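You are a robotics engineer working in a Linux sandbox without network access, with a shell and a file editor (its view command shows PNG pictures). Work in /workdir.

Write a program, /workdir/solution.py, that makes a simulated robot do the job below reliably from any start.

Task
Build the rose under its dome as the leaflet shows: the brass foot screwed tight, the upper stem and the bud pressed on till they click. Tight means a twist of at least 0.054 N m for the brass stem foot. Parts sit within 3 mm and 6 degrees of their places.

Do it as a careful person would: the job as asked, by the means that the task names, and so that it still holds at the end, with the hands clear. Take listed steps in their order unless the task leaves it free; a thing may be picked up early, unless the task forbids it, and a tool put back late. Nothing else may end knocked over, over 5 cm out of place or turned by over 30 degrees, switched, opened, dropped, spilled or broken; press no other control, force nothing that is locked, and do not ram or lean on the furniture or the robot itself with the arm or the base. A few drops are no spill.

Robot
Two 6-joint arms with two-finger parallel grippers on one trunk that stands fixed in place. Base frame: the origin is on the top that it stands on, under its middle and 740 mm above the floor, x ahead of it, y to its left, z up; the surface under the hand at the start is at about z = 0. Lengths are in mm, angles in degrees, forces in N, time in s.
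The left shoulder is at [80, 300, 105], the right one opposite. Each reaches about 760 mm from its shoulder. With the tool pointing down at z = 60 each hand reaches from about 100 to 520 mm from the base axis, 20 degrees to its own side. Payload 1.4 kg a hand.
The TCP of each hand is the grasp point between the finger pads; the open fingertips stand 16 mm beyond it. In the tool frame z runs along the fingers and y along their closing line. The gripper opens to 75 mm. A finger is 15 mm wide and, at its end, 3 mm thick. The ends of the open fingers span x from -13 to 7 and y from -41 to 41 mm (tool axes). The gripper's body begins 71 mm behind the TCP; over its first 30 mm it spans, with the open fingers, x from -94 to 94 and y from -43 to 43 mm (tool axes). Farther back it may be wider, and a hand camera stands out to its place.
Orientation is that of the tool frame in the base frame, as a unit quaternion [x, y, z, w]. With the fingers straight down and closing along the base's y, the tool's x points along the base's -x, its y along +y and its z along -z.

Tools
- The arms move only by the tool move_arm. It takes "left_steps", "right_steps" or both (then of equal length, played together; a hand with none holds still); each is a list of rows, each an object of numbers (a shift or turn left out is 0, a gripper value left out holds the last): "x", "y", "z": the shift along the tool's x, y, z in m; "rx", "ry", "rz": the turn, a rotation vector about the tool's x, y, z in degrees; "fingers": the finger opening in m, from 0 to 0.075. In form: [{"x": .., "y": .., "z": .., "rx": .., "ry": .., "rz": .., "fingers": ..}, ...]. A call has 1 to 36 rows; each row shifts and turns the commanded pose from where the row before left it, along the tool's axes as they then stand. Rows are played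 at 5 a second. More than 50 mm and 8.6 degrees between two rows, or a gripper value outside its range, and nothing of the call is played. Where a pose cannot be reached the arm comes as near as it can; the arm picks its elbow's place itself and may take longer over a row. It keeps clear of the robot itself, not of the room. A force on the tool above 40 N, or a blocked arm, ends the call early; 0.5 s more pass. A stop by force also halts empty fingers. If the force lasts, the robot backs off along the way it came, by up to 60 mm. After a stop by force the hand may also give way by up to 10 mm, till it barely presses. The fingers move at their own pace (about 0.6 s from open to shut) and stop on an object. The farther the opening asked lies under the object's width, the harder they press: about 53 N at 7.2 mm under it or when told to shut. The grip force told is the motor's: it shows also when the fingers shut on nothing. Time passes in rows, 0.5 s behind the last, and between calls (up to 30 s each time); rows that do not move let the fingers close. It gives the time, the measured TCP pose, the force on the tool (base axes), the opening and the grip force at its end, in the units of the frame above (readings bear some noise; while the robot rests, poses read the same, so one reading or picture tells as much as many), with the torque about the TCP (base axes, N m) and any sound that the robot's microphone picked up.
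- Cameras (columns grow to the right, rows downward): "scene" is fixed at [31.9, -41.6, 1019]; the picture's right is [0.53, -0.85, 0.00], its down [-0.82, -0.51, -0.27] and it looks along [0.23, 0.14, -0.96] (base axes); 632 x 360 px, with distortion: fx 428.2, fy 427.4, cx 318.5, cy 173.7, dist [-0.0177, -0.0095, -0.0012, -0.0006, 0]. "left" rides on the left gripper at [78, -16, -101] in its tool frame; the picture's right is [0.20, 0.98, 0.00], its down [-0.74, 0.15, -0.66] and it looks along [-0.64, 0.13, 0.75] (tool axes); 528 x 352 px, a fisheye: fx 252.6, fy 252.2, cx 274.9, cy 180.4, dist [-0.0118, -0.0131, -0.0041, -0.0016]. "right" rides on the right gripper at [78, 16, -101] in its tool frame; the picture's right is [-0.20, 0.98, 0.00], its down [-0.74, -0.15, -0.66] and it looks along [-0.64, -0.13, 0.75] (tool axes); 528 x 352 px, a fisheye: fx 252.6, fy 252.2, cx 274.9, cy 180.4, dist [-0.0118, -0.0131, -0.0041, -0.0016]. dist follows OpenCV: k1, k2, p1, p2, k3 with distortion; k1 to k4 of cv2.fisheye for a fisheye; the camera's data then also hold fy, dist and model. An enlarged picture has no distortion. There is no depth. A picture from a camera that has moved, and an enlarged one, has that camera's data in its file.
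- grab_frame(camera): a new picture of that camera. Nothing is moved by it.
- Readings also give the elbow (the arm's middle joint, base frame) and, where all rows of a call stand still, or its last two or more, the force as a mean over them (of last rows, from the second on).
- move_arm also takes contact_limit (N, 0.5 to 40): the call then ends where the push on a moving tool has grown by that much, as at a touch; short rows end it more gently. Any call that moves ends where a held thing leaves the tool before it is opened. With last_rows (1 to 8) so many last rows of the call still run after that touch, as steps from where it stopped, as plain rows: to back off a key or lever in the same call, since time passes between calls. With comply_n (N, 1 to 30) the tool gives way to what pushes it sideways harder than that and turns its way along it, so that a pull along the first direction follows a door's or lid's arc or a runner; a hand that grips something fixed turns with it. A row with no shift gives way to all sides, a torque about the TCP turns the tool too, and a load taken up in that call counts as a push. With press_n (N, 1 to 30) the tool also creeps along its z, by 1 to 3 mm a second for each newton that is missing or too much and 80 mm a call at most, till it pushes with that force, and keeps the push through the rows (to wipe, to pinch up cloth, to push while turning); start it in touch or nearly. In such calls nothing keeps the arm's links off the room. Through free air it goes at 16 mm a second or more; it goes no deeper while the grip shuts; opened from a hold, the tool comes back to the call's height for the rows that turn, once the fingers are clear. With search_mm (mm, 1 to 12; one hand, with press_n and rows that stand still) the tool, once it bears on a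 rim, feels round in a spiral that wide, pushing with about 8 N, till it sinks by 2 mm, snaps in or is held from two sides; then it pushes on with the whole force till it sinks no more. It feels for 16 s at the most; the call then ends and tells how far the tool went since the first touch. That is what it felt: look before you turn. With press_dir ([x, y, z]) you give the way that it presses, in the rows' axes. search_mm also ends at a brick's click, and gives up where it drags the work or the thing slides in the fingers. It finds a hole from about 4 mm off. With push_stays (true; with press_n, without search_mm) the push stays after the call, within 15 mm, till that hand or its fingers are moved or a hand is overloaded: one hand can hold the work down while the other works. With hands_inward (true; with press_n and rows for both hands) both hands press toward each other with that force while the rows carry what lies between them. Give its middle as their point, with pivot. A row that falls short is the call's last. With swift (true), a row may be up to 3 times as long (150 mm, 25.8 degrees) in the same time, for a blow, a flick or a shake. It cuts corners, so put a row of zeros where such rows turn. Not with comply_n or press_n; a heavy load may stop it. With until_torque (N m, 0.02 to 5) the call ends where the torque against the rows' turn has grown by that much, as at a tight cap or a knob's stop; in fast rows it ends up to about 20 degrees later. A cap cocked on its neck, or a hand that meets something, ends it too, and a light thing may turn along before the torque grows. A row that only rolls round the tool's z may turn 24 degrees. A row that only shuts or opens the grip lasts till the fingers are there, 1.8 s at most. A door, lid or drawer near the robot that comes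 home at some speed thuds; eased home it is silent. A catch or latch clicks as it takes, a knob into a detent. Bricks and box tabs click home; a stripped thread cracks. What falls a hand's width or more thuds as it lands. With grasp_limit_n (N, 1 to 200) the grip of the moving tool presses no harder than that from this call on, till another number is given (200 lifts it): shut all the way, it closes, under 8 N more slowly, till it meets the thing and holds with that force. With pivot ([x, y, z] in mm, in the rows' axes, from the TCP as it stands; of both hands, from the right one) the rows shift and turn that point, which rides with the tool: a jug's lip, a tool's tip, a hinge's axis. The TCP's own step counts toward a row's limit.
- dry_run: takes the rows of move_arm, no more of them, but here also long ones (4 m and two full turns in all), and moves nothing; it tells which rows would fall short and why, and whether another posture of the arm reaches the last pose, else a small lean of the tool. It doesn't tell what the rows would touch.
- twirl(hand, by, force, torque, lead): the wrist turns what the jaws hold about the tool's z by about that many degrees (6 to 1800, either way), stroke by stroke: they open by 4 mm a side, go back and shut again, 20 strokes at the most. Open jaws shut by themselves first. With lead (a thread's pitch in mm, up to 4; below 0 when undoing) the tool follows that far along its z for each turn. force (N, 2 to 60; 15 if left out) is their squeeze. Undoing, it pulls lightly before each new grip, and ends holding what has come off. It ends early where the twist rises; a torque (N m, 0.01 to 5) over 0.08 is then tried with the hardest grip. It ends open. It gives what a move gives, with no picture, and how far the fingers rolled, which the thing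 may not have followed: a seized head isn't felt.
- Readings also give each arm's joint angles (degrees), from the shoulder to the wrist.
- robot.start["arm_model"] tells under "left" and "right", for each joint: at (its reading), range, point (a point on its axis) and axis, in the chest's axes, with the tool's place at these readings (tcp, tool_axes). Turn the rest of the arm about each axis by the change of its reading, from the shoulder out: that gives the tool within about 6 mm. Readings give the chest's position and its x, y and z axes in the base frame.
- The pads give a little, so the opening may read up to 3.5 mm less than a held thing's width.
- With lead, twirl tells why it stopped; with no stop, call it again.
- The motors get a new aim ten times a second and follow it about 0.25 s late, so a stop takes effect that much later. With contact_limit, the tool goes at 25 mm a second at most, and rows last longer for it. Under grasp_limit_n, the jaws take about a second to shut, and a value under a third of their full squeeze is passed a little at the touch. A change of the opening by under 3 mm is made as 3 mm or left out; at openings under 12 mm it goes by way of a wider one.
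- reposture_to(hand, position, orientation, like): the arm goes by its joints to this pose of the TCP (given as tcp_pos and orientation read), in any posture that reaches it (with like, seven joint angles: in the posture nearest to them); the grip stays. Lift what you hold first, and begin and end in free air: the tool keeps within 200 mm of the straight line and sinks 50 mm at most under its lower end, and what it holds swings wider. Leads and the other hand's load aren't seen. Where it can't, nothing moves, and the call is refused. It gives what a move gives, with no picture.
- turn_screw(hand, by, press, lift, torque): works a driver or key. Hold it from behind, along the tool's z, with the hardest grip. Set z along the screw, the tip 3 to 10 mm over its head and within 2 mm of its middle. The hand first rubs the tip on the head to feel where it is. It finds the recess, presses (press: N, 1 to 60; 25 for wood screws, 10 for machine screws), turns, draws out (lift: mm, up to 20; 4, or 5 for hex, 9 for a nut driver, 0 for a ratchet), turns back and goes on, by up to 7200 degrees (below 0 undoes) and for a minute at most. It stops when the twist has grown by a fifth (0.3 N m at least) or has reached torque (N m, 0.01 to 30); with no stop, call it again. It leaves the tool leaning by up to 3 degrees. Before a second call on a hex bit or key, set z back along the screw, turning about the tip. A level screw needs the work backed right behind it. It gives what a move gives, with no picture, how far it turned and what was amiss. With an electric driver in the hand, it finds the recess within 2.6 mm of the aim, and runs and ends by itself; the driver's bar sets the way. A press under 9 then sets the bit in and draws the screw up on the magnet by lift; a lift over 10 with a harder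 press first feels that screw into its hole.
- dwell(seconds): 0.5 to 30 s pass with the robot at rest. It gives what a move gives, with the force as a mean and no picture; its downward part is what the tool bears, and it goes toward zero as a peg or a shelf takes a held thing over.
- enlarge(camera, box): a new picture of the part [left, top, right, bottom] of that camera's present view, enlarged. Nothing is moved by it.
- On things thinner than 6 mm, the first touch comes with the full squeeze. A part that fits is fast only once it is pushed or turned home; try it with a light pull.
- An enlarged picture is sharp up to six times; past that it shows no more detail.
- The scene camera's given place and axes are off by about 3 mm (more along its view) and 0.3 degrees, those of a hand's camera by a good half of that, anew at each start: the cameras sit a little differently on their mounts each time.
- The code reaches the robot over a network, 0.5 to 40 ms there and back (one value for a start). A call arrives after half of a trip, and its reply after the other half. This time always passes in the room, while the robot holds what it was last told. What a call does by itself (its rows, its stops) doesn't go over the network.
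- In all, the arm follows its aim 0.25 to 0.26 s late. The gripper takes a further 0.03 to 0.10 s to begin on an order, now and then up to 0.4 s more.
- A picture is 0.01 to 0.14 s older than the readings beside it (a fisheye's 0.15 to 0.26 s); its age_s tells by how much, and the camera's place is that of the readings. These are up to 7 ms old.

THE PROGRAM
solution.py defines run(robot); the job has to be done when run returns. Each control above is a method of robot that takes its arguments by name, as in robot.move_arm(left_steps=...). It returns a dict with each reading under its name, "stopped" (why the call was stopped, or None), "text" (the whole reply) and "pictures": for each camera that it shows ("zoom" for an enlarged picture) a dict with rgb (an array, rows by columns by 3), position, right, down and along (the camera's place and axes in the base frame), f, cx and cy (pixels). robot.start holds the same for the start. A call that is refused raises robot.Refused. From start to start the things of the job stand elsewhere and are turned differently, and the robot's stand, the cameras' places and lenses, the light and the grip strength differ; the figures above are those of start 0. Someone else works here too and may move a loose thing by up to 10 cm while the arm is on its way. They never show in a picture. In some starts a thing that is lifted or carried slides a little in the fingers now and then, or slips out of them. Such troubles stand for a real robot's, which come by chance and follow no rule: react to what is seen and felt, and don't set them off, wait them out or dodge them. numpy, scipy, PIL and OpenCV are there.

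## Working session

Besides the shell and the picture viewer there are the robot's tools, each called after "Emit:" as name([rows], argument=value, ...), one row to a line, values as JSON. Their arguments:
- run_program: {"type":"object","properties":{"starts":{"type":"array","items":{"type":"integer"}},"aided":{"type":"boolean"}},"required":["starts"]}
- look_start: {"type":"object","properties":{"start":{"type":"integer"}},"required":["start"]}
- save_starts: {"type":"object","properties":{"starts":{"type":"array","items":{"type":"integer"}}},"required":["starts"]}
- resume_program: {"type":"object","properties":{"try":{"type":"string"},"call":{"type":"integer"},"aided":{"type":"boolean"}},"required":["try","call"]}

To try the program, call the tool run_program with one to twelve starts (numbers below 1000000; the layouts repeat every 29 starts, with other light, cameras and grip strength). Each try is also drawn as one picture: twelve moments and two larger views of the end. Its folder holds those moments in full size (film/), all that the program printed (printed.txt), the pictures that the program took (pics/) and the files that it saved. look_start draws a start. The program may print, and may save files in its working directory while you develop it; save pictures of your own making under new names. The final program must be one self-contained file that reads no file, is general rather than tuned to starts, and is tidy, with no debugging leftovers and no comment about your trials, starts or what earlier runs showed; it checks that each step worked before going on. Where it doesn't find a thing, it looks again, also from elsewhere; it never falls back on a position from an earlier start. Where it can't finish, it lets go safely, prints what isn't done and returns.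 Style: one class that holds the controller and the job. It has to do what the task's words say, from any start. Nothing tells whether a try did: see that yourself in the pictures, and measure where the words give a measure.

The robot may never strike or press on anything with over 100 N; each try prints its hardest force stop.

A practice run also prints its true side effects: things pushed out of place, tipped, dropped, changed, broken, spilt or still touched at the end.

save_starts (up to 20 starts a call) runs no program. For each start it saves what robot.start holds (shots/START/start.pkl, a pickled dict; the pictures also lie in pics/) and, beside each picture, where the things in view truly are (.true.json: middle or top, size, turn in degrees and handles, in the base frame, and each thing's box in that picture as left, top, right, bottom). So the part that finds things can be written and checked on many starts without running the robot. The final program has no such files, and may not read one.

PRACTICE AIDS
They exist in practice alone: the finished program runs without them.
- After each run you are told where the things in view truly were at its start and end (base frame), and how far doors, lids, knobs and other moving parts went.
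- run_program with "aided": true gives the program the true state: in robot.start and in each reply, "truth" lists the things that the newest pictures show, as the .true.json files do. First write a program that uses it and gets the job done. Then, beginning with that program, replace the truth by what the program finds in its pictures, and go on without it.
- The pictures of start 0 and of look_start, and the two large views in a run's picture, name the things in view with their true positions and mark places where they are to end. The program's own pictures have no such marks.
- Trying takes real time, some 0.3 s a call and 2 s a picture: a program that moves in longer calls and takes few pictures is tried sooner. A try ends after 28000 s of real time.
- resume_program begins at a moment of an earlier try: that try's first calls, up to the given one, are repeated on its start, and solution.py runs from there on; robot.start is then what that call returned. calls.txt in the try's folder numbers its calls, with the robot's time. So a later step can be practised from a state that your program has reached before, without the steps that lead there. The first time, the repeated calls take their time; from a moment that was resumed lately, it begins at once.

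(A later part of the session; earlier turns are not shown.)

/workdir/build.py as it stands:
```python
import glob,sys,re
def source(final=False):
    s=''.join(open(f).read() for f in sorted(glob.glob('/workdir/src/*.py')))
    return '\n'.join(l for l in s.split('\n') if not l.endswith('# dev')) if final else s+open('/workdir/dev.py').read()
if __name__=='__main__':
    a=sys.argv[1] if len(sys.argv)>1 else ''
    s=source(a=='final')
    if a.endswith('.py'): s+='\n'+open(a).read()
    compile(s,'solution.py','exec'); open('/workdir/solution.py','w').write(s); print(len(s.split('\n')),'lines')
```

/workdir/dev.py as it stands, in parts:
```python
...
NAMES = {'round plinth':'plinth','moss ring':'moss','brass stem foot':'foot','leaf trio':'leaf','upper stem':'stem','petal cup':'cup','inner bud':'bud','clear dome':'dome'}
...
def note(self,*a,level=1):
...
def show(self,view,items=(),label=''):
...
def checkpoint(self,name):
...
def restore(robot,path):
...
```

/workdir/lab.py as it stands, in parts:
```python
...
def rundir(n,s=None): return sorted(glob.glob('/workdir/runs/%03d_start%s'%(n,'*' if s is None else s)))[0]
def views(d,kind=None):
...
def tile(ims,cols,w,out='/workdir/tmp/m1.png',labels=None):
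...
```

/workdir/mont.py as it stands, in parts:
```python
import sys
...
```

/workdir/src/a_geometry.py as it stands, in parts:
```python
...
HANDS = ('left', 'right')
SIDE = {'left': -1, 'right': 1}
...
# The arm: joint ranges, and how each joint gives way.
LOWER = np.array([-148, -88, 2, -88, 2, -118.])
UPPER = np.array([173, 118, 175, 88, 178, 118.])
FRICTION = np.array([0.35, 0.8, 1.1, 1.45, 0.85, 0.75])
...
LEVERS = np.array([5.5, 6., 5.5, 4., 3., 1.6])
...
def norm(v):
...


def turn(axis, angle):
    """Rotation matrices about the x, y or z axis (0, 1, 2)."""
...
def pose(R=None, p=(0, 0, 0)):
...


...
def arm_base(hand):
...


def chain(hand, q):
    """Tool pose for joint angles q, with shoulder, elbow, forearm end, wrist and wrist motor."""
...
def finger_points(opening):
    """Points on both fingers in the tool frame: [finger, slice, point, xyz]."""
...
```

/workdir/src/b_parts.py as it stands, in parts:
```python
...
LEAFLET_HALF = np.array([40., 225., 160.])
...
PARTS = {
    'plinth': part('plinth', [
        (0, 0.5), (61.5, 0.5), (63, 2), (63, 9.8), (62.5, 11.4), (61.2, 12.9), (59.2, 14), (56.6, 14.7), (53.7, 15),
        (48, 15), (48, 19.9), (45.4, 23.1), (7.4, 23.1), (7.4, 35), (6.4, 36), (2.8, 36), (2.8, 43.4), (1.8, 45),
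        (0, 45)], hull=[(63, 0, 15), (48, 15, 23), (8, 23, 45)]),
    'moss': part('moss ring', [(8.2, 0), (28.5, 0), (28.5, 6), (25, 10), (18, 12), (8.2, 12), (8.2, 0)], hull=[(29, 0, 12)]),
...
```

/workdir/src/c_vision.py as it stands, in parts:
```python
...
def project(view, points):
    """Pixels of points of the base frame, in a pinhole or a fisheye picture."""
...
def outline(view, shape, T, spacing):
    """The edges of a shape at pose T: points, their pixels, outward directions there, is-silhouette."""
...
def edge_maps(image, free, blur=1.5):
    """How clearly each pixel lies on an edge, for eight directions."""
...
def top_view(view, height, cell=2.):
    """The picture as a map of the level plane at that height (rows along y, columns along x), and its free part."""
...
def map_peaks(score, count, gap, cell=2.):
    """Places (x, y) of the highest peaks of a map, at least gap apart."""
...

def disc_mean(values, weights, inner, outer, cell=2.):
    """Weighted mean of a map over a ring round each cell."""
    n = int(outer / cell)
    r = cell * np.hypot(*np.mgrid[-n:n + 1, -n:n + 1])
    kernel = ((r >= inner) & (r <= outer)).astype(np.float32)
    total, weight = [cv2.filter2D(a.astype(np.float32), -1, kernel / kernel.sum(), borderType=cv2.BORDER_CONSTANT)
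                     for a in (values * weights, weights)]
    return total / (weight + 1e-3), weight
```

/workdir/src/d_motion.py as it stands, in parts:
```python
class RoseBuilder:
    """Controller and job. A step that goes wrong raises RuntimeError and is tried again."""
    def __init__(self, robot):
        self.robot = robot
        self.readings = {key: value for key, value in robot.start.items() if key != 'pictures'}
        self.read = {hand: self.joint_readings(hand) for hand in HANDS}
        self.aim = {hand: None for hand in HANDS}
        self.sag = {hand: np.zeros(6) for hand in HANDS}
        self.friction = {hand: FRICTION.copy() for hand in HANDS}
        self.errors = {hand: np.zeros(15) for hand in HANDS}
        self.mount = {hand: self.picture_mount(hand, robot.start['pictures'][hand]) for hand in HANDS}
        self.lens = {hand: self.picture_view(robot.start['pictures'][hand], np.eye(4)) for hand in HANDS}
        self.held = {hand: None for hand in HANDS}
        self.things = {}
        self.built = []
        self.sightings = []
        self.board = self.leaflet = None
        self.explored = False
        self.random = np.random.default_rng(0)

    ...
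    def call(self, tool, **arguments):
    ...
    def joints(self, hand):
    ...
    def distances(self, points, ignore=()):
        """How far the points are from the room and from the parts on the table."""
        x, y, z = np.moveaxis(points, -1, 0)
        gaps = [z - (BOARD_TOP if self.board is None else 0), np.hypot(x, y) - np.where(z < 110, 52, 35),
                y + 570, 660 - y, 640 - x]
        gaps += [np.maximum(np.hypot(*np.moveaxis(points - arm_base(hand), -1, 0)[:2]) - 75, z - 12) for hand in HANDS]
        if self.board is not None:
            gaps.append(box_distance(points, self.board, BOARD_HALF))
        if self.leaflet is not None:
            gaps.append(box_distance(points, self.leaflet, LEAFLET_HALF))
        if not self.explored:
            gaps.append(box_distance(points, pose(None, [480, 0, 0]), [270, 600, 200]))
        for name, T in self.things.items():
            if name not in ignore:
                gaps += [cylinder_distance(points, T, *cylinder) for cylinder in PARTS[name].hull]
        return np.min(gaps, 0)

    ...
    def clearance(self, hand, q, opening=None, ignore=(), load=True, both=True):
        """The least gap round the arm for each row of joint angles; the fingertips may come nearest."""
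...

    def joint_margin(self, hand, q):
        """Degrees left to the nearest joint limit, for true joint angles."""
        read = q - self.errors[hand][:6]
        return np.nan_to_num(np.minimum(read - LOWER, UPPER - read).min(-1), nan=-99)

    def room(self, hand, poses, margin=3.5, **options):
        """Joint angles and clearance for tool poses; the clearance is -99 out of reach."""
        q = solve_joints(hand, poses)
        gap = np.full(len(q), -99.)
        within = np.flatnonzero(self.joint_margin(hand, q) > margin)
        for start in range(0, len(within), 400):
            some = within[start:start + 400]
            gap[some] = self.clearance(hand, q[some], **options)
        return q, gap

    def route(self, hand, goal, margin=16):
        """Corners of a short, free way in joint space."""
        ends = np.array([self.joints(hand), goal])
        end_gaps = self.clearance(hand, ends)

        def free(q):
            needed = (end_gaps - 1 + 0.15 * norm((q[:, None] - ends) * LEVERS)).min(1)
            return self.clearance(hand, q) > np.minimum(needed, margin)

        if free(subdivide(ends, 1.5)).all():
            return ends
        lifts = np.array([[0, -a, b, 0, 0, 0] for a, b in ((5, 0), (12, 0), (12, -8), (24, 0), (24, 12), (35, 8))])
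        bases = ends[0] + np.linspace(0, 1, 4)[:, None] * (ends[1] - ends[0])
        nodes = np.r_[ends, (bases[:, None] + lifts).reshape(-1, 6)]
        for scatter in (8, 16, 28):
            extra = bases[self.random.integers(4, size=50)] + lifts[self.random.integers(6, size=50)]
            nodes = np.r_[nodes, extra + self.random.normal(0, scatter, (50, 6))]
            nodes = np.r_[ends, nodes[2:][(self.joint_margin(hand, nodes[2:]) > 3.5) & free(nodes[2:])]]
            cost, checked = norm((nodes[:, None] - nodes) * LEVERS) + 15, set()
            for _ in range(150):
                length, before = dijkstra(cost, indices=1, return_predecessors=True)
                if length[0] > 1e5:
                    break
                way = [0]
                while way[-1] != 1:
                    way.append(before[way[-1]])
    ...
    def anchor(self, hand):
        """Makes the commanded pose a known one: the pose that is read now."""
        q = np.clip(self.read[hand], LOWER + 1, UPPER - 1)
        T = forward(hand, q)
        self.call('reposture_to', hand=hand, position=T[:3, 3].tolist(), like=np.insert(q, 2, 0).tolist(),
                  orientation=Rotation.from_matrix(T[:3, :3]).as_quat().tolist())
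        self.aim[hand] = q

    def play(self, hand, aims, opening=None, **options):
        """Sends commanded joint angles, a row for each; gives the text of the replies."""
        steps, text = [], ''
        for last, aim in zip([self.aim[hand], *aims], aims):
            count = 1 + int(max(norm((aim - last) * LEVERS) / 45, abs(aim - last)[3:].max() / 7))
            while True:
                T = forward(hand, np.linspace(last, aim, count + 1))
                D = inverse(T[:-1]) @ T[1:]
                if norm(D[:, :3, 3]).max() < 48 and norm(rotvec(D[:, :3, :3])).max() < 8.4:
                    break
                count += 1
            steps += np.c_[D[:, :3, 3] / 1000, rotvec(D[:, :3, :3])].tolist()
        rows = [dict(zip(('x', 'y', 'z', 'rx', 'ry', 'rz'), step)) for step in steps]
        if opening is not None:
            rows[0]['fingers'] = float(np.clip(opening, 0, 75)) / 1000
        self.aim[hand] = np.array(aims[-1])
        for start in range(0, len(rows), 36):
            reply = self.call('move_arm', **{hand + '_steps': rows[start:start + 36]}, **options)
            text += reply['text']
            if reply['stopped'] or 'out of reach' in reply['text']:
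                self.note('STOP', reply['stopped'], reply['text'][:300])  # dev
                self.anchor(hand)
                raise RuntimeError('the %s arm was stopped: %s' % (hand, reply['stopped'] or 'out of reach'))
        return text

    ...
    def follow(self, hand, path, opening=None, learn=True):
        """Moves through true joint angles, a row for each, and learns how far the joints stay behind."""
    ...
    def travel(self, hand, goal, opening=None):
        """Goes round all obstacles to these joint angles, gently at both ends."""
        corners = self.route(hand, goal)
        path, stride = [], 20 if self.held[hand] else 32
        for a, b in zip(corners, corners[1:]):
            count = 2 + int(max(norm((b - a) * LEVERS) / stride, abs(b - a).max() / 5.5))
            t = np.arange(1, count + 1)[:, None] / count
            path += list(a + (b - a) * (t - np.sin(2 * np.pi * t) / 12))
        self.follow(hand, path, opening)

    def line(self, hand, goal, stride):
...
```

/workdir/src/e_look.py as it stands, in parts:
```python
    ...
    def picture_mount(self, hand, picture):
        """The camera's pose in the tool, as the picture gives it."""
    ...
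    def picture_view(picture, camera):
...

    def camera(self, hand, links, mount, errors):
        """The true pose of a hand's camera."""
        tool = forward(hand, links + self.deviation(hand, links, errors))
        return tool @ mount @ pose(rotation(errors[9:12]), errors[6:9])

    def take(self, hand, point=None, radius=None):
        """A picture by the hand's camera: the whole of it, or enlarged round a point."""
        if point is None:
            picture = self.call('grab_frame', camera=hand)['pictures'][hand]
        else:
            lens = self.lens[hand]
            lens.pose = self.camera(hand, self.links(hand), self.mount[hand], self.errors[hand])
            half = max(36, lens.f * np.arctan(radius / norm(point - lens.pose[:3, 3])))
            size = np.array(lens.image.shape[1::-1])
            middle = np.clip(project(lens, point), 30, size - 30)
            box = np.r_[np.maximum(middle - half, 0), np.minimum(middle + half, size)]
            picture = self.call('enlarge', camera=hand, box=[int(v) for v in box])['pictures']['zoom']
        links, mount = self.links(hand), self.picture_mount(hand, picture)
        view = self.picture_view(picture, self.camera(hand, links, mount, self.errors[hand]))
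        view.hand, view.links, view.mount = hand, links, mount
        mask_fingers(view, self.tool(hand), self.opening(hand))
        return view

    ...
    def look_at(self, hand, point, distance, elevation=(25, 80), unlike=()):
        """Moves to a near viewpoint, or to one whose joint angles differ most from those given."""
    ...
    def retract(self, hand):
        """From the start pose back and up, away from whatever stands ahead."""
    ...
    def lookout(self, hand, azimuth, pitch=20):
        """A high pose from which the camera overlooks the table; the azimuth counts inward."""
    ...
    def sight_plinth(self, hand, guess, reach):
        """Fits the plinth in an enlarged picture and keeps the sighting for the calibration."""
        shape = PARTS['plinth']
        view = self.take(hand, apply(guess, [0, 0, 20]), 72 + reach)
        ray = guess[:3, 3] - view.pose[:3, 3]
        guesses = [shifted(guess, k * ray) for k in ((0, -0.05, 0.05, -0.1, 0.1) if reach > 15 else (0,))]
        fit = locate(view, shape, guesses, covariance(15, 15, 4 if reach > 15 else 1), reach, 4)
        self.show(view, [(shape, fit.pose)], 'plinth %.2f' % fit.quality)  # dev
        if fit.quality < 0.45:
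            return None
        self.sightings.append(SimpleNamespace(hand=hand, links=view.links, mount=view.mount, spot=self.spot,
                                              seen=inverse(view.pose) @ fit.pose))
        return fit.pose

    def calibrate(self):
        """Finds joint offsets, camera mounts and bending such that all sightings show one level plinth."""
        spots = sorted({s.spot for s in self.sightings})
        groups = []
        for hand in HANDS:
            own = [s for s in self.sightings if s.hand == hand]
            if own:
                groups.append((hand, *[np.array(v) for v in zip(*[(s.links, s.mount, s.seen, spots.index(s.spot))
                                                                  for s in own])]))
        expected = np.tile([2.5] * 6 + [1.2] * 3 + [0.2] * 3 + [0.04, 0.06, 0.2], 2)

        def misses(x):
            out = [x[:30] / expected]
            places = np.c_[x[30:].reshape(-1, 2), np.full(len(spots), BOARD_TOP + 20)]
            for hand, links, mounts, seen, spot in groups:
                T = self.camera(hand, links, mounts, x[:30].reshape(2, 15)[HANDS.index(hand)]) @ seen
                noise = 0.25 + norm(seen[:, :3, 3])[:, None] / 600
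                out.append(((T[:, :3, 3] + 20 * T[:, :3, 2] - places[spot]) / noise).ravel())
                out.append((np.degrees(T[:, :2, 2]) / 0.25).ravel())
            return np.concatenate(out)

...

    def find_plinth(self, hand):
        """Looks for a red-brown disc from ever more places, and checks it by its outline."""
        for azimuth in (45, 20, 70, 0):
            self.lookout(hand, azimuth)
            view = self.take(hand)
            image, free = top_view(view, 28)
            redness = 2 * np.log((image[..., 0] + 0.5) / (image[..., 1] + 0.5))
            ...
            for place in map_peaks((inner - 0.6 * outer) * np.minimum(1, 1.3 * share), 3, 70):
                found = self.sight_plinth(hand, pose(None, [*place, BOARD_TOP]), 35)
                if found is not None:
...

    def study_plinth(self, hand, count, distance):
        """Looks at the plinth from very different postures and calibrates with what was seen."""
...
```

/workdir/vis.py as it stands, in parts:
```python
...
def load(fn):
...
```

```bash
cd /workdir && python - <<'E'
s=open('/workdir/src/d_motion.py').read()
old=s[s.index("    def joint_margin"):s.index("    def room(")]
new='''    def joint_margin(self, hand, q):
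        """Degrees left to the nearest joint limit or singular posture, for true joint angles."""
        read = q - self.errors[hand][:6]
        heading = turn(2, SIDE[hand] * read[..., 0])[..., 0]
        outreach = ((chain(hand, read)[1][3] - arm_base(hand)) * heading).sum(-1)
        margin = np.minimum(np.minimum(read - LOWER, UPPER - read).min(-1), (outreach - 65) / 4)
        return np.nan_to_num(margin, nan=-99)

'''
s=s.replace(old,new)
s=s.replace("return self.clearance(hand, q) > np.minimum(needed, margin)","return (self.clearance(hand, q) > np.minimum(needed, margin)) & (self.joint_margin(hand, q) > slack)")
s=s.replace("        end_gaps = self.clearance(hand, ends)\n","        end_gaps, slack = self.clearance(hand, ends), min(3, self.joint_margin(hand, ends).min() - 2)\n")
s=s.replace("nodes[2:][(self.joint_margin(hand, nodes[2:]) > 3.5) & free(nodes[2:])]","nodes[2:][free(nodes[2:])]")
s=s.replace("""        self.mount = {hand: self.picture_mount(hand, robot.start['pictures'][hand]) for hand in HANDS}
""","""        self.mount = {hand: self.picture_mount(hand, robot.start['pictures'][hand]) for hand in HANDS}
""")
open('/workdir/src/d_motion.py','w').write(s)
s=open('/workdir/src/a_geometry.py').read()
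s=s.replace("LOWER = np.array([-148, -88, 2, -88, 2, -118.])\nUPPER = np.array([173, 118, 175, 88, 178, 118.])","LOWER = np.array([-148, -88, 28, -88, 14, -118.])\nUPPER = np.array([173, 118, 175, 88, 166, 118.])")
open('/workdir/src/a_geometry.py','w').write(s)
E
python - <<'E'
exec(open('/workdir/lab.py').read())
vs=views(rundir(9),'fish')
ims=[]
def ring_votes(image, free, radii, cell=2.):
    maps=edge_maps(image, free, 1.5); best=-1
    for r in radii:
        a=np.arange(48)*np.pi/24; n=int(r/cell)+1; tot=0
        P=np.pad(maps,((0,0),(n,n),(n,n))); H,W=free.shape
        for t in a:
            u,v=int(round(n+r/cell*np.cos(t))),int(round(n+r/cell*np.sin(t))); tot=tot+P[int(round(t*8/np.pi))%8,v:v+H,u:u+W]
        best=np.maximum(best,tot/48)
    return best
for v in vs[:4]:
    im,fr=top_view(v,16); S=ring_votes(im,fr,(56,60,64,68,72)); pk=map_peaks(S,3,60); print(pk,[S[int((p[1]+520)/2),int((p[0]-60)/2)] for p in pk])
    ims+=[np.clip(im**2*1.3,0,255)*(fr[...,None]*.5+.5),np.clip(S*500,0,255)]
tile(ims,8,230)
E
```

```text
[array([216.,  24.]), array([340., 120.]), array([562., -40.])] [np.float32(0.5952589), np.float32(0.30159917), np.float32(0.25640693)]
[array([210.,  26.]), array([342., 162.]), array([358., -20.])] [np.float32(0.66008645), np.float32(0.3397496), np.float32(0.31968388)]
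[array([220.,  28.]), array([364., -20.]), array([370., 166.])] [np.float32(0.39895415), np.float32(0.3820741), np.float32(0.37859997)]
[array([206.,  28.]), array([350., -20.]), array([378., 158.])] [np.float32(0.6775653), np.float32(0.3021582), np.float32(0.29984957)]
```

View /workdir/tmp/m1.png

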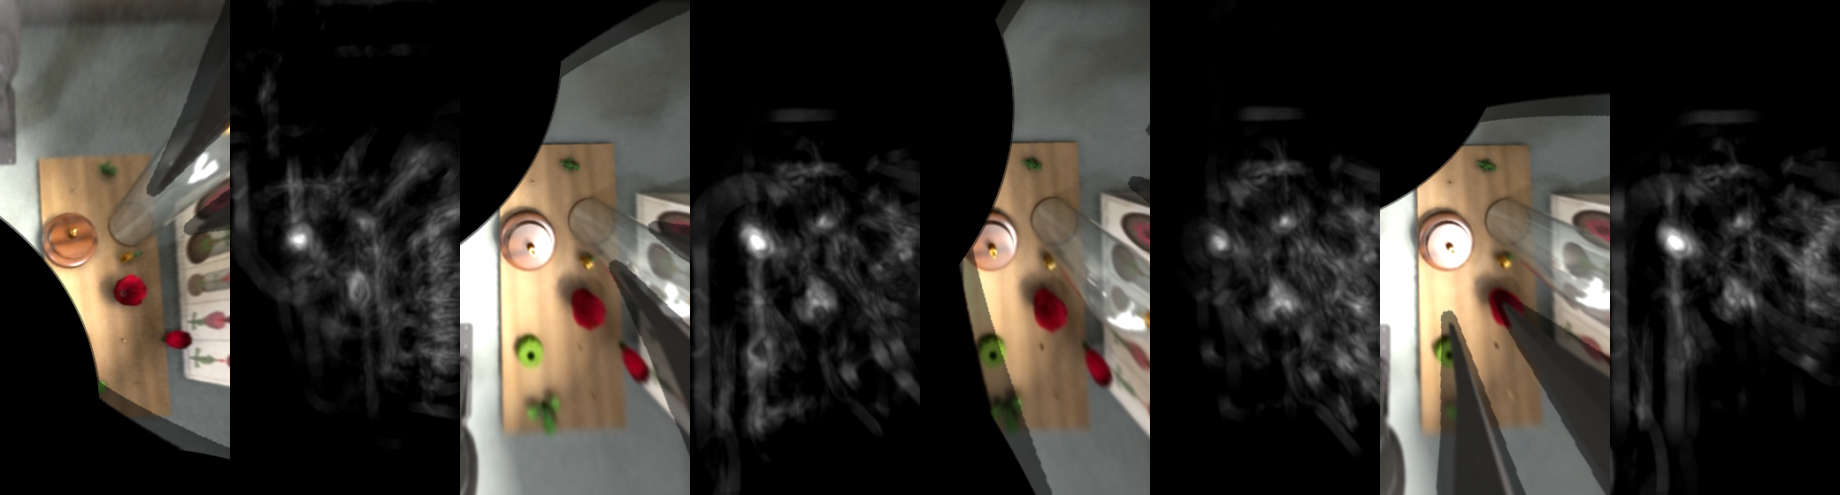

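```bash
cd /workdir && python - <<'E'
s=open('/workdir/src/c_vision.py').read()
a=s.index("def disc_mean")
s=s[:a]+'''def outline_votes(maps, points, directions, cell=2.):
    """Mean edge strength under a flat outline, for each cell of the map as its origin."""
    steps = np.round(points / cell).astype(int)
    pad, (rows, columns) = abs(steps).max(), maps.shape[1:]
    padded = np.pad(maps, ((0, 0), (pad, pad), (pad, pad)))
    return sum(padded[round(a / 22.5) % 8, v:v + rows, u:u + columns]
               for (u, v), a in zip(steps + pad, directions)) / len(steps)


def ring_votes(maps, radius):
    a = np.arange(48) * 7.5
    return outline_votes(maps, radius * turn(2, a)[:, :2, 0], a)
'''
open('/workdir/src/c_vision.py','w').write(s)
s=open('/workdir/src/e_look.py').read()
a=s.index("            view = self.take(hand)\n            image, free"); b=s.index("                found = self.sight_plinth")
s=s[:a]+'''            maps = edge_maps(*top_view(self.take(hand), 16))
            for place in map_peaks(np.max([ring_votes(maps, r) for r in (56, 60, 64, 68, 72)], 0), 3, 60):
'''+s[b:]
s=s.replace('"""Looks for a red-brown disc from ever more places, and checks it by its outline."""','"""Looks for a large circle from ever more places, and checks it by its outline."""')
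s=s.replace("def camera(self, hand, links, mount, errors):","def camera(self, hand, links, errors):").replace("return tool @ mount @ pose","return tool @ self.mount[hand] @ pose")
s=s.replace("""        if point is None:
            picture =""","""        self.come_to_rest(hand)
        links = self.links(hand)
        camera = self.camera(hand, links, self.errors[hand])
        if point is None:
            picture =""")
s=s.replace("lens.pose = self.camera(hand, self.links(hand), self.mount[hand], self.errors[hand])","lens.pose = camera")
s=s.replace("""        links, mount = self.links(hand), self.picture_mount(hand, picture)
        view = self.picture_view(picture, self.camera(hand, links, mount, self.errors[hand]))
        view.hand, view.links, view.mount = hand, links, mount
""","""        view = self.picture_view(picture, camera)
        view.hand, view.links = hand, links
""")
s=s.replace("links=view.links, mount=view.mount, spot","links=view.links, spot").replace("(s.links, s.mount, s.seen,","(s.links, s.seen,").replace("for hand, links, mounts, seen, spot","for hand, links, seen, spot").replace("self.camera(hand, links, mounts, x","self.camera(hand, links, x").replace("[1.2] * 3 + [0.2] * 3 + [0.04, 0.06, 0.2]","[1.7] * 3 + [0.25] * 3 + [0.05, 0.15, 0.25]")
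s=s.replace("""    def take(self""","""    def come_to_rest(self, hand):
        for _ in range(4):
            before = self.read[hand]
            if self.resting[hand]:
                return
            self.call('dwell', seconds=0.5)
            self.resting[hand] = abs(self.read[hand] - before).max() < 0.15

    def take(self""")
open('/workdir/src/e_look.py','w').write(s)
s=open('/workdir/src/d_motion.py').read()
s=s.replace("        self.held = {hand","        self.resting = {hand: True for hand in HANDS}\n        self.held = {hand")
s=s.replace("        self.aim[hand] = np.array(aims[-1])\n","        self.aim[hand], self.resting[hand] = np.array(aims[-1]), False\n")
s=s.replace("        self.aim[hand] = q\n","        self.aim[hand], self.resting[hand] = q, False\n")
s=s.replace("count = 2 + int(max(norm((b - a) * LEVERS) / stride","count = 3 + int(max(norm((b - a) * LEVERS) / stride").replace("np.sin(2 * np.pi * t) / 12))","np.sin(2 * np.pi * t) / 7))").replace("        self.follow(hand, path, opening)\n","        self.follow(hand, path, opening, learn=False)\n").replace("20 if self.held[hand] else 32","16 if self.held[hand] else 24").replace("abs(b - a).max() / 5.5","abs(b - a).max() / 4.4")
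open('/workdir/src/d_motion.py','w').write(s)
E
cat >> dev.py <<'E'
def true_things(self):
    out={}
    for n,t in self.truth.items():
        c=np.array(t['centre'],float)
        if n in PARTS: out[n]=pose(None,[c[0],c[1],round(t['foot_top_z'][0]/9)*9.]) if t['tilt']<45 else None
        if n=='rose dome board': self.board=pose(turn(2,t['yaw']+90),[c[0],c[1],0])
        if n=='rose dome leaflet': self.leaflet=leaflet_pose(c[0]-96,c[1],t['yaw']+90)
    return out
RoseBuilder.true_things=true_things
E
cat >> src/b_parts.py <<'E'


def leaflet_pose(x, y, yaw):
    """The pose of a box behind the leaflet's face, from the middle of its lower edge."""
    return pose(turn(2, yaw) @ turn(1, 26.8), [x, y, 0]) @ pose(None, [LEAFLET_HALF[0], 0, LEAFLET_HALF[2] - 15])
E
cat > x1.py <<'E'
def run(robot):
    b=RoseBuilder(robot); b.spot=0; b.truth={NAMES.get(t['name'],t['name']):t for t in robot.start['truth']}
    try:
        for h in HANDS: b.retract(h)
        for h in HANDS:
            b.things['plinth']=b.find_plinth(h); b.calibrate()
            b.study_plinth(h,4,(260,380))
            b.lookout(h,0); b.take(h)
        b.note(b.things['plinth'][:3,3], b.truth['plinth']['centre'],level=0)
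        tt=b.true_things(); tt.pop('plinth')
        for n,T in tt.items():
            b.things[n]=T if T is not None else pose(None,np.array(b.truth[n]['centre'])-[0,0,28])
        b.explored=True
        for h in HANDS:
            b.study_plinth(h,5,(160,230)); b.lookout(h,0)
        b.note(b.things['plinth'][:3,3], b.truth['plinth']['centre'],level=0)
        b.checkpoint('cal')
    except Exception: traceback.print_exc(file=sys.stdout)
E
python build.py x1.py
```

```text
967 lines
```

Emit:
run_program(starts=[0,9], aided=true)

```text
start 0: the program ran to its end; ended at 40 s after 18 calls; force stops 0; side effects: none; picture: runs/013_start0/film.png
truly, at the start (base frame, mm): round plinth middle [214.0, 5.0, 32.0], turned -9.0 degrees; moss ring middle [219.0, 240.0, 15.0], turned -91.0 degrees; leaf trio middle [254.0, 365.0, 16.0], turned 70.0 degrees; petal cup middle [332.0, 130.0, 23.0], turned -9.0 degrees; clear dome middle [360.0, -33.0, 100.0], turned -91.0 degrees; brass stem foot middle [359.0, 42.0, 16.0], turned -19.0 degrees; upper stem middle [305.0, -162.0, 18.0], turned 19.0 degrees; inner bud middle [426.0, 236.0, 29.0], turned 8.0 degrees; rose dome leaflet middle [571.0, 118.0, 133.0], turned -90.0 degrees; rose dome board middle [291.0, 103.0, 9.0], turned -91.0 degrees; kraft stock box middle [638.0, 454.0, 23.0], turned -88.0 degrees; kraft stock box middle [638.0, 546.0, 23.0], turned -94.0 degrees; kraft stock box middle [638.0, 638.0, 23.0], turned -87.0 degrees
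truly, at the end (base frame, mm): round plinth middle [214.0, 5.0, 32.0], turned -9.0 degrees; moss ring middle [219.0, 240.0, 15.0], turned -91.0 degrees; leaf trio middle [254.0, 365.0, 16.0], turned 70.0 degrees; petal cup middle [332.0, 130.0, 23.0], turned -9.0 degrees; clear dome middle [360.0, -33.0, 100.0], turned -91.0 degrees; brass stem foot middle [359.0, 42.0, 16.0], turned -19.0 degrees; upper stem middle [305.0, -162.0, 18.0], turned 19.0 degrees; inner bud middle [426.0, 236.0, 29.0], turned 8.0 degrees; rose dome board middle [291.0, 103.0, 9.0], turned -91.0 degrees; rose dome leaflet middle [571.0, 118.0, 133.0], turned -90.0 degrees
Traceback (most recent call last):
  File "solution.py", line 955, in run
    b.study_plinth(h,4,(260,380))
    ~~~~~~~~~~~~~~^^^^^^^^^^^^^^^
  File "solution.py", line 895, in study_plinth
    self.look_at(hand, apply(self.things['plinth'], [0, 0, 20]), distance, unlike=known)
    ~~~~~~~~~~~~^^^^^^^^^^^^^^^^^^^^^^^^^^^^^^^^^^^^^^^^^^^^^^^^^^^^^^^^^^^^^^^^^^^^^^^^
  File "solution.py", line 820, in look_at
    return self.travel(hand, q[cost.argmin()])
           ~~~~~~~~~~~^^^^^^^^^^^^^^^^^^^^^^^^
  File "solution.py", line 705, in travel
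    corners = self.route(hand, goal)
  File "solution.py", line 640, in route
    raise RuntimeError('no free way for the %s arm' % hand)
RuntimeError: no free way for the left arm

start 9: the program ran to its end; ended at 214 s after 82 calls; force stops 0; side effects: none; picture: runs/013_start9/film.png
truly, at the start (base frame, mm): round plinth middle [310.0, 50.0, 32.0], turned -90.0 degrees; moss ring middle [269.0, 157.0, 15.0], turned -178.0 degrees; leaf trio middle [240.0, 292.0, 16.0], turned -165.0 degrees; petal cup middle [416.0, 207.0, 23.0], turned 75.0 degrees; clear dome middle [412.0, -85.0, 100.0], turned -90.0 degrees; brass stem foot middle [292.0, -71.0, 16.0], turned 132.0 degrees; upper stem middle [234.0, -138.0, 17.0], turned -164.0 degrees; inner bud middle [334.0, 282.0, 29.0], turned -89.0 degrees; rose dome board middle [340.0, 50.0, 9.0], turned -90.0 degrees; rose dome leaflet middle [607.0, 55.0, 133.0], turned -91.0 degrees; kraft stock box middle [688.0, 404.0, 23.0], turned -88.0 degrees; kraft stock box middle [688.0, 496.0, 23.0], turned -94.0 degrees; kraft stock box middle [688.0, 588.0, 23.0], turned -87.0 degrees
truly, at the end (base frame, mm): round plinth middle [310.0, 50.0, 32.0], turned -90.0 degrees; moss ring middle [269.0, 157.0, 15.0], turned -178.0 degrees; leaf trio middle [240.0, 292.0, 16.0], turned -165.0 degrees; petal cup middle [416.0, 207.0, 23.0], turned 75.0 degrees; clear dome middle [412.0, -85.0, 100.0], turned -90.0 degrees; brass stem foot middle [292.0, -71.0, 16.0], turned 132.0 degrees; upper stem middle [234.0, -138.0, 17.0], turned -164.0 degrees; inner bud middle [334.0, 282.0, 29.0], turned -89.0 degrees; rose dome board middle [340.0, 50.0, 9.0], turned -90.0 degrees; rose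 dome leaflet middle [607.0, 55.0, 133.0], turned -91.0 degrees
 45   102 [315.23  54.76   9.  ] [310.0, 50.0, 32.0]
 82   214 [312.47  53.91   9.  ] [310.0, 50.0, 32.0]
```

```bash
cd /workdir; for d in runs/013*; do grep -v calibration $d/dev.log; grep calibration $d/dev.log | sed -n '5p;10p;15p;$p'; done
```

```text
  18    40 calibration 3 rms 0.62 max 1.7 [-0.01 -0.4   0.39 -1.25 -1.38  0.48 -2.56  0.88 -0.41 -0.21 -0.09  0.03  0.01  0.05 -0.01] [ 0.  0. -0.  0.  0.  0.  0. -0.  0.  0.  0.  0.  0.  0.  0.] [217.11   2.51]
 45   102 [315.23  54.76   9.  ] [310.0, 50.0, 32.0]
 82   214 [312.47  53.91   9.  ] [310.0, 50.0, 32.0]
 82   214 checkpoint cal 82
  22    44 calibration 5 rms 0.46 max 1.0 [-0.   -0.52  0.23 -0.7   4.19 -3.3   0.28 -1.08 -3.82 -0.05  0.05  0.07 -0.01  0.12  0.08] [ 0.  0. -0. -0.  0. -0. -0.  0. -0.  0.  0.  0. -0.  0.  0.] [317.98  57.64]
  42    93 calibration 10 rms 0.61 max 1.6 [ 0.64 -0.52  0.23 -0.7   4.19 -3.3   0.27 -1.08 -3.84 -0.05  0.05  0.07 -0.01  0.12  0.08] [-0.14  0.17 -0.42 -0.84 -0.76 -0.38 -0.43  0.55 -2.65 -0.1  -0.09 -0.06  0.04  0.07 -0.09] [315.23  54.76]
  62   150 calibration 15 rms 0.89 max 3.3 [ 0.67 -0.07 -0.11 -0.48  4.11 -3.17  1.13 -1.75 -3.55 -0.04  0.17  0.12  0.    0.05  0.45] [ 0.05  0.17 -0.42 -0.84 -0.76 -0.38 -0.43  0.54 -2.65 -0.1  -0.09 -0.06  0.04  0.07 -0.09] [314.1  55.6]
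  81   206 calibration 20 rms 0.91 max 3.3 [ 1.05 -0.07 -0.11 -0.48  4.11 -3.17  1.13 -1.75 -3.54 -0.04  0.17  0.12  0.    0.05  0.45] [ 0.07  0.1   0.25 -0.95 -0.66 -0.03 -0.31  0.29 -3.48 -0.18 -0.04 -0.02  0.04 -0.07  0.46] [312.47  53.91]
```

```bash
cd /workdir && python - <<'E'
exec(open('/workdir/lab.py').read())
R=np.array([20.42,97.9,0,-73.82,15.39,-65.68,-64.29,13.42,75.41]).reshape(3,3).T/100
M=pose(Rotation.from_matrix(R).as_matrix(),[77.65,-16.1,-101.1])
ims=[]
for s in range(12):
    d=pickle.load(open(f'shots/{s}/start.pkl','rb')); c=d['pictures']['left']; v=RoseBuilder.picture_view(c,M); F=finger_points(d['left_grip_width'])
    for f in F:
        uv=project(v,f); u0,v0=np.round(uv[0,0]).astype(int); sc=8
        im=c['rgb'][v0-14:v0+22,u0-14:u0+14].astype(float); im=cv2.resize(np.clip(im*150/np.percentile(im,80),0,255).astype(np.uint8),None,fx=sc,fy=sc,interpolation=cv2.INTER_CUBIC)
        for k in (0,4):
            p=((uv[:4,k]-[u0-14,v0-14]+.5)*sc-.5).astype(np.int32); cv2.polylines(im,[p],False,(255,255,0),1)
        ims.append(im)
tile(ims,8,224)
E
```

```text
(no output)
```

View /workdir/tmp/m1.png

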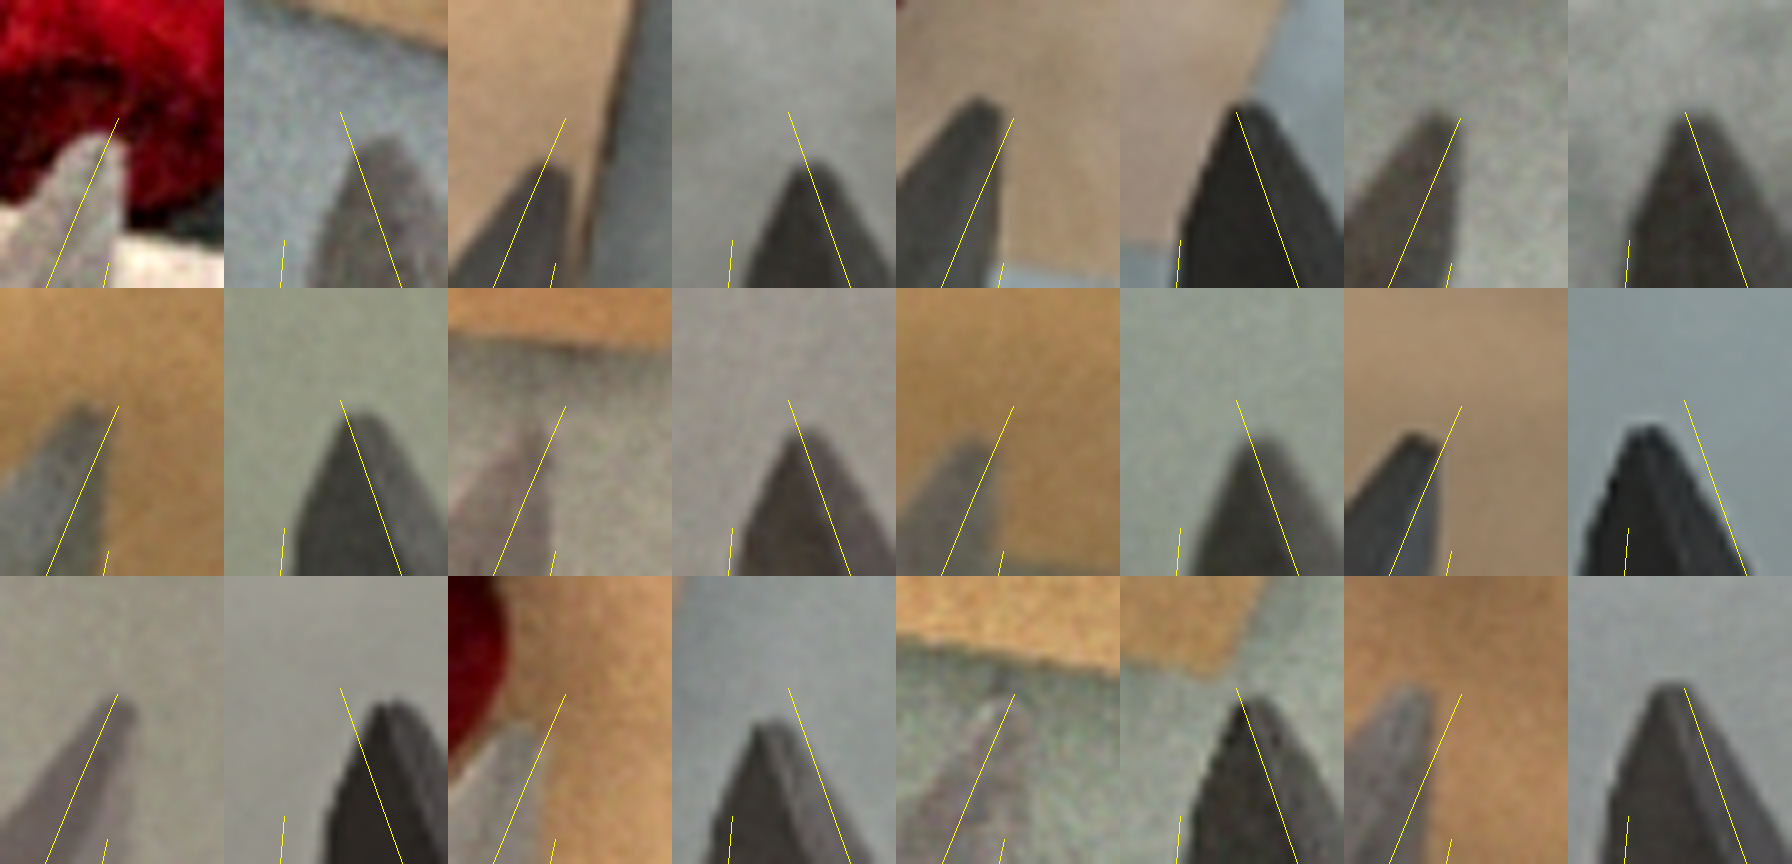

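```bash
cd /workdir
python - <<'E'
s=open('/workdir/src/e_look.py').read()
s=s.replace("""                return self.travel(hand, q[cost.argmin()])
""","""                for k in np.argsort(cost)[:4]:
                    corners = self.route(hand, q[k])
                    if corners is not None:
                        return self.run_route(hand, corners)
""")
open('/workdir/src/e_look.py','w').write(s)
s=open('/workdir/src/d_motion.py').read()
s=s.replace("        raise RuntimeError('no free way for the %s arm' % hand)\n","        return None\n")
s=s.replace('"""Corners of a short, free way in joint space."""','"""Corners of a short, free way in joint space, or None."""')
s=s.replace('''        """Goes round all obstacles to these joint angles, gently at both ends."""
        corners = self.route(hand, goal)
''','''        """Goes round all obstacles to these joint angles."""
        corners = self.route(hand, goal)
        if corners is None:
            raise RuntimeError('no free way for the %s arm' % hand)
        self.run_route(hand, corners, opening)

    def run_route(self, hand, corners, opening=None):
        """Moves from corner to corner, gently at each."""
''')
s=s.replace("pose(None, [480, 0, 0]), [270, 600, 200]","pose(None, [450, 0, 0]), [300, 600, 200]")
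open('/workdir/src/d_motion.py','w').write(s)
E
cat > x2.py <<'E'
def run(robot):
    b=restore(robot,'/workdir/runs/013_start9/cp_cal.pk'); tags={}
    try:
        for n,h,rad in (('moss','left',36),('leaf','left',48),('cup','left',38),('bud','left',30),('foot','right',34),('stem','right',30),('dome','right',110),('knob','right',26)):
            if n=='foot': b.lookout('left',0)
            c=np.array(b.truth['dome' if n=='knob' else n]['centre'],float)+([0,0,78] if n=='knob' else 0)+[2,3,0]; known=[b.joints(h)]
            for el in ((8,20),(15,30),(30,45),(45,60),(65,85),(15,40)):
                if n in('dome','knob') and el[0]>30: continue
                try: b.look_at(h,c,(300,380) if n=='dome' else (150,190),el,unlike=known)
                except RuntimeError as e: print(n,el,e); continue
                known.append(b.joints(h)); v=b.take(h,c,rad+5); tags[v.call]=n; b.show(v,[],n)
    except Exception: traceback.print_exc(file=sys.stdout)
    pickle.dump(tags,open('tags.pk','wb'))
E
python build.py x2.py
```

```text
971 lines
```

Emit:
resume_program(try="013_start9", call=82, aided=true)

```text
start 9: the program ran to its end; ended at 499 s after 92 calls; force stops 0; side effects: none; picture: runs/014_start9/film.png
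truly, at the start (base frame, mm): round plinth middle [310.0, 50.0, 32.0], turned -90.0 degrees; moss ring middle [269.0, 157.0, 15.0], turned -178.0 degrees; leaf trio middle [240.0, 292.0, 16.0], turned -165.0 degrees; petal cup middle [416.0, 207.0, 23.0], turned 75.0 degrees; clear dome middle [412.0, -85.0, 100.0], turned -90.0 degrees; brass stem foot middle [292.0, -71.0, 16.0], turned 132.0 degrees; upper stem middle [234.0, -138.0, 17.0], turned -164.0 degrees; inner bud middle [334.0, 282.0, 29.0], turned -89.0 degrees; rose dome board middle [340.0, 50.0, 9.0], turned -90.0 degrees; rose dome leaflet middle [607.0, 55.0, 133.0], turned -91.0 degrees; kraft stock box middle [688.0, 404.0, 23.0], turned -88.0 degrees; kraft stock box middle [688.0, 496.0, 23.0], turned -94.0 degrees; kraft stock box middle [688.0, 588.0, 23.0], turned -87.0 degrees
truly, at the end (base frame, mm): round plinth middle [310.0, 50.0, 32.0], turned -90.0 degrees; moss ring middle [269.0, 157.0, 15.0], turned -178.0 degrees; leaf trio middle [239.0, 289.0, 16.0], turned -158.0 degrees; petal cup middle [427.0, 238.0, 23.0], turned 56.0 degrees; clear dome middle [412.0, -85.0, 100.0], turned -90.0 degrees; brass stem foot middle [292.0, -71.0, 16.0], turned 132.0 degrees; upper stem middle [234.0, -138.0, 17.0], turned -164.0 degrees; inner bud middle [279.0, 324.0, 29.0], turned 168.0 degrees; rose dome board middle [340.0, 50.0, 9.0], turned -90.0 degrees
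Traceback (most recent call last):
  File "solution.py", line 962, in run
    if n=='foot': b.lookout('left',0)
                  ~~~~~~~~~^^^^^^^^^^
  File "solution.py", line 846, in lookout
    self.travel(hand, solve_joints(hand, pose(R @ turn(1, -pitch) @ DOWNWARD, arm_base(hand) + R @ [190, 0, 150])))
    ~~~~~~~~~~~^^^^^^^^^^^^^^^^^^^^^^^^^^^^^^^^^^^^^^^^^^^^^^^^^^^^^^^^^^^^^^^^^^^^^^^^^^^^^^^^^^^^^^^^^^^^^^^^^^^^
  File "solution.py", line 708, in travel
    self.run_route(hand, corners, opening)
    ~~~~~~~~~~~~~~^^^^^^^^^^^^^^^^^^^^^^^^
  File "solution.py", line 717, in run_route
    self.follow(hand, path, opening, learn=False)
    ~~~~~~~~~~~^^^^^^^^^^^^^^^^^^^^^^^^^^^^^^^^^^
  File "solution.py", line 694, in follow
    text = self.play(hand, aims + aims[-1:], opening)
  File "solution.py", line 674, in play
    raise RuntimeError('the %s arm was stopped: %s' % (hand, reply['stopped'] or 'out of reach'))
RuntimeError: the left arm was stopped: out of reach
```

```bash
cd /workdir && cat runs/014_start9/dev.log | cut -c1-400; python mont.py tmp/m1.png 6 300 runs/014_start9/v*.jpg
```

```text
 91   498 TEXT move_arm left hand out of reach, approached as far as the arm can: row 25 (row 25: joint 4 at its end (1 is at the shoulder); short by 9.0 mm and 4.0 degrees)
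 91   498 STOP None clock: 498.2
left_tcp_pos: [247.5, 301.9, 227.6]
left_orientation: [0.047, 0.987, -0.033, 0.152]
left_ft_force: [-2.4, 1.1, -5.3]
left_moment: [-0.06, -0.11, -0.08]
left_grip_width: 30.2
left_gripper_force: 0.0
left_joint angles: [-3.6, -19.1, 0.0, 95.6, 86.3, 84.4, -8.2]
left_elbow: [-6.1, 296.0, 3
```

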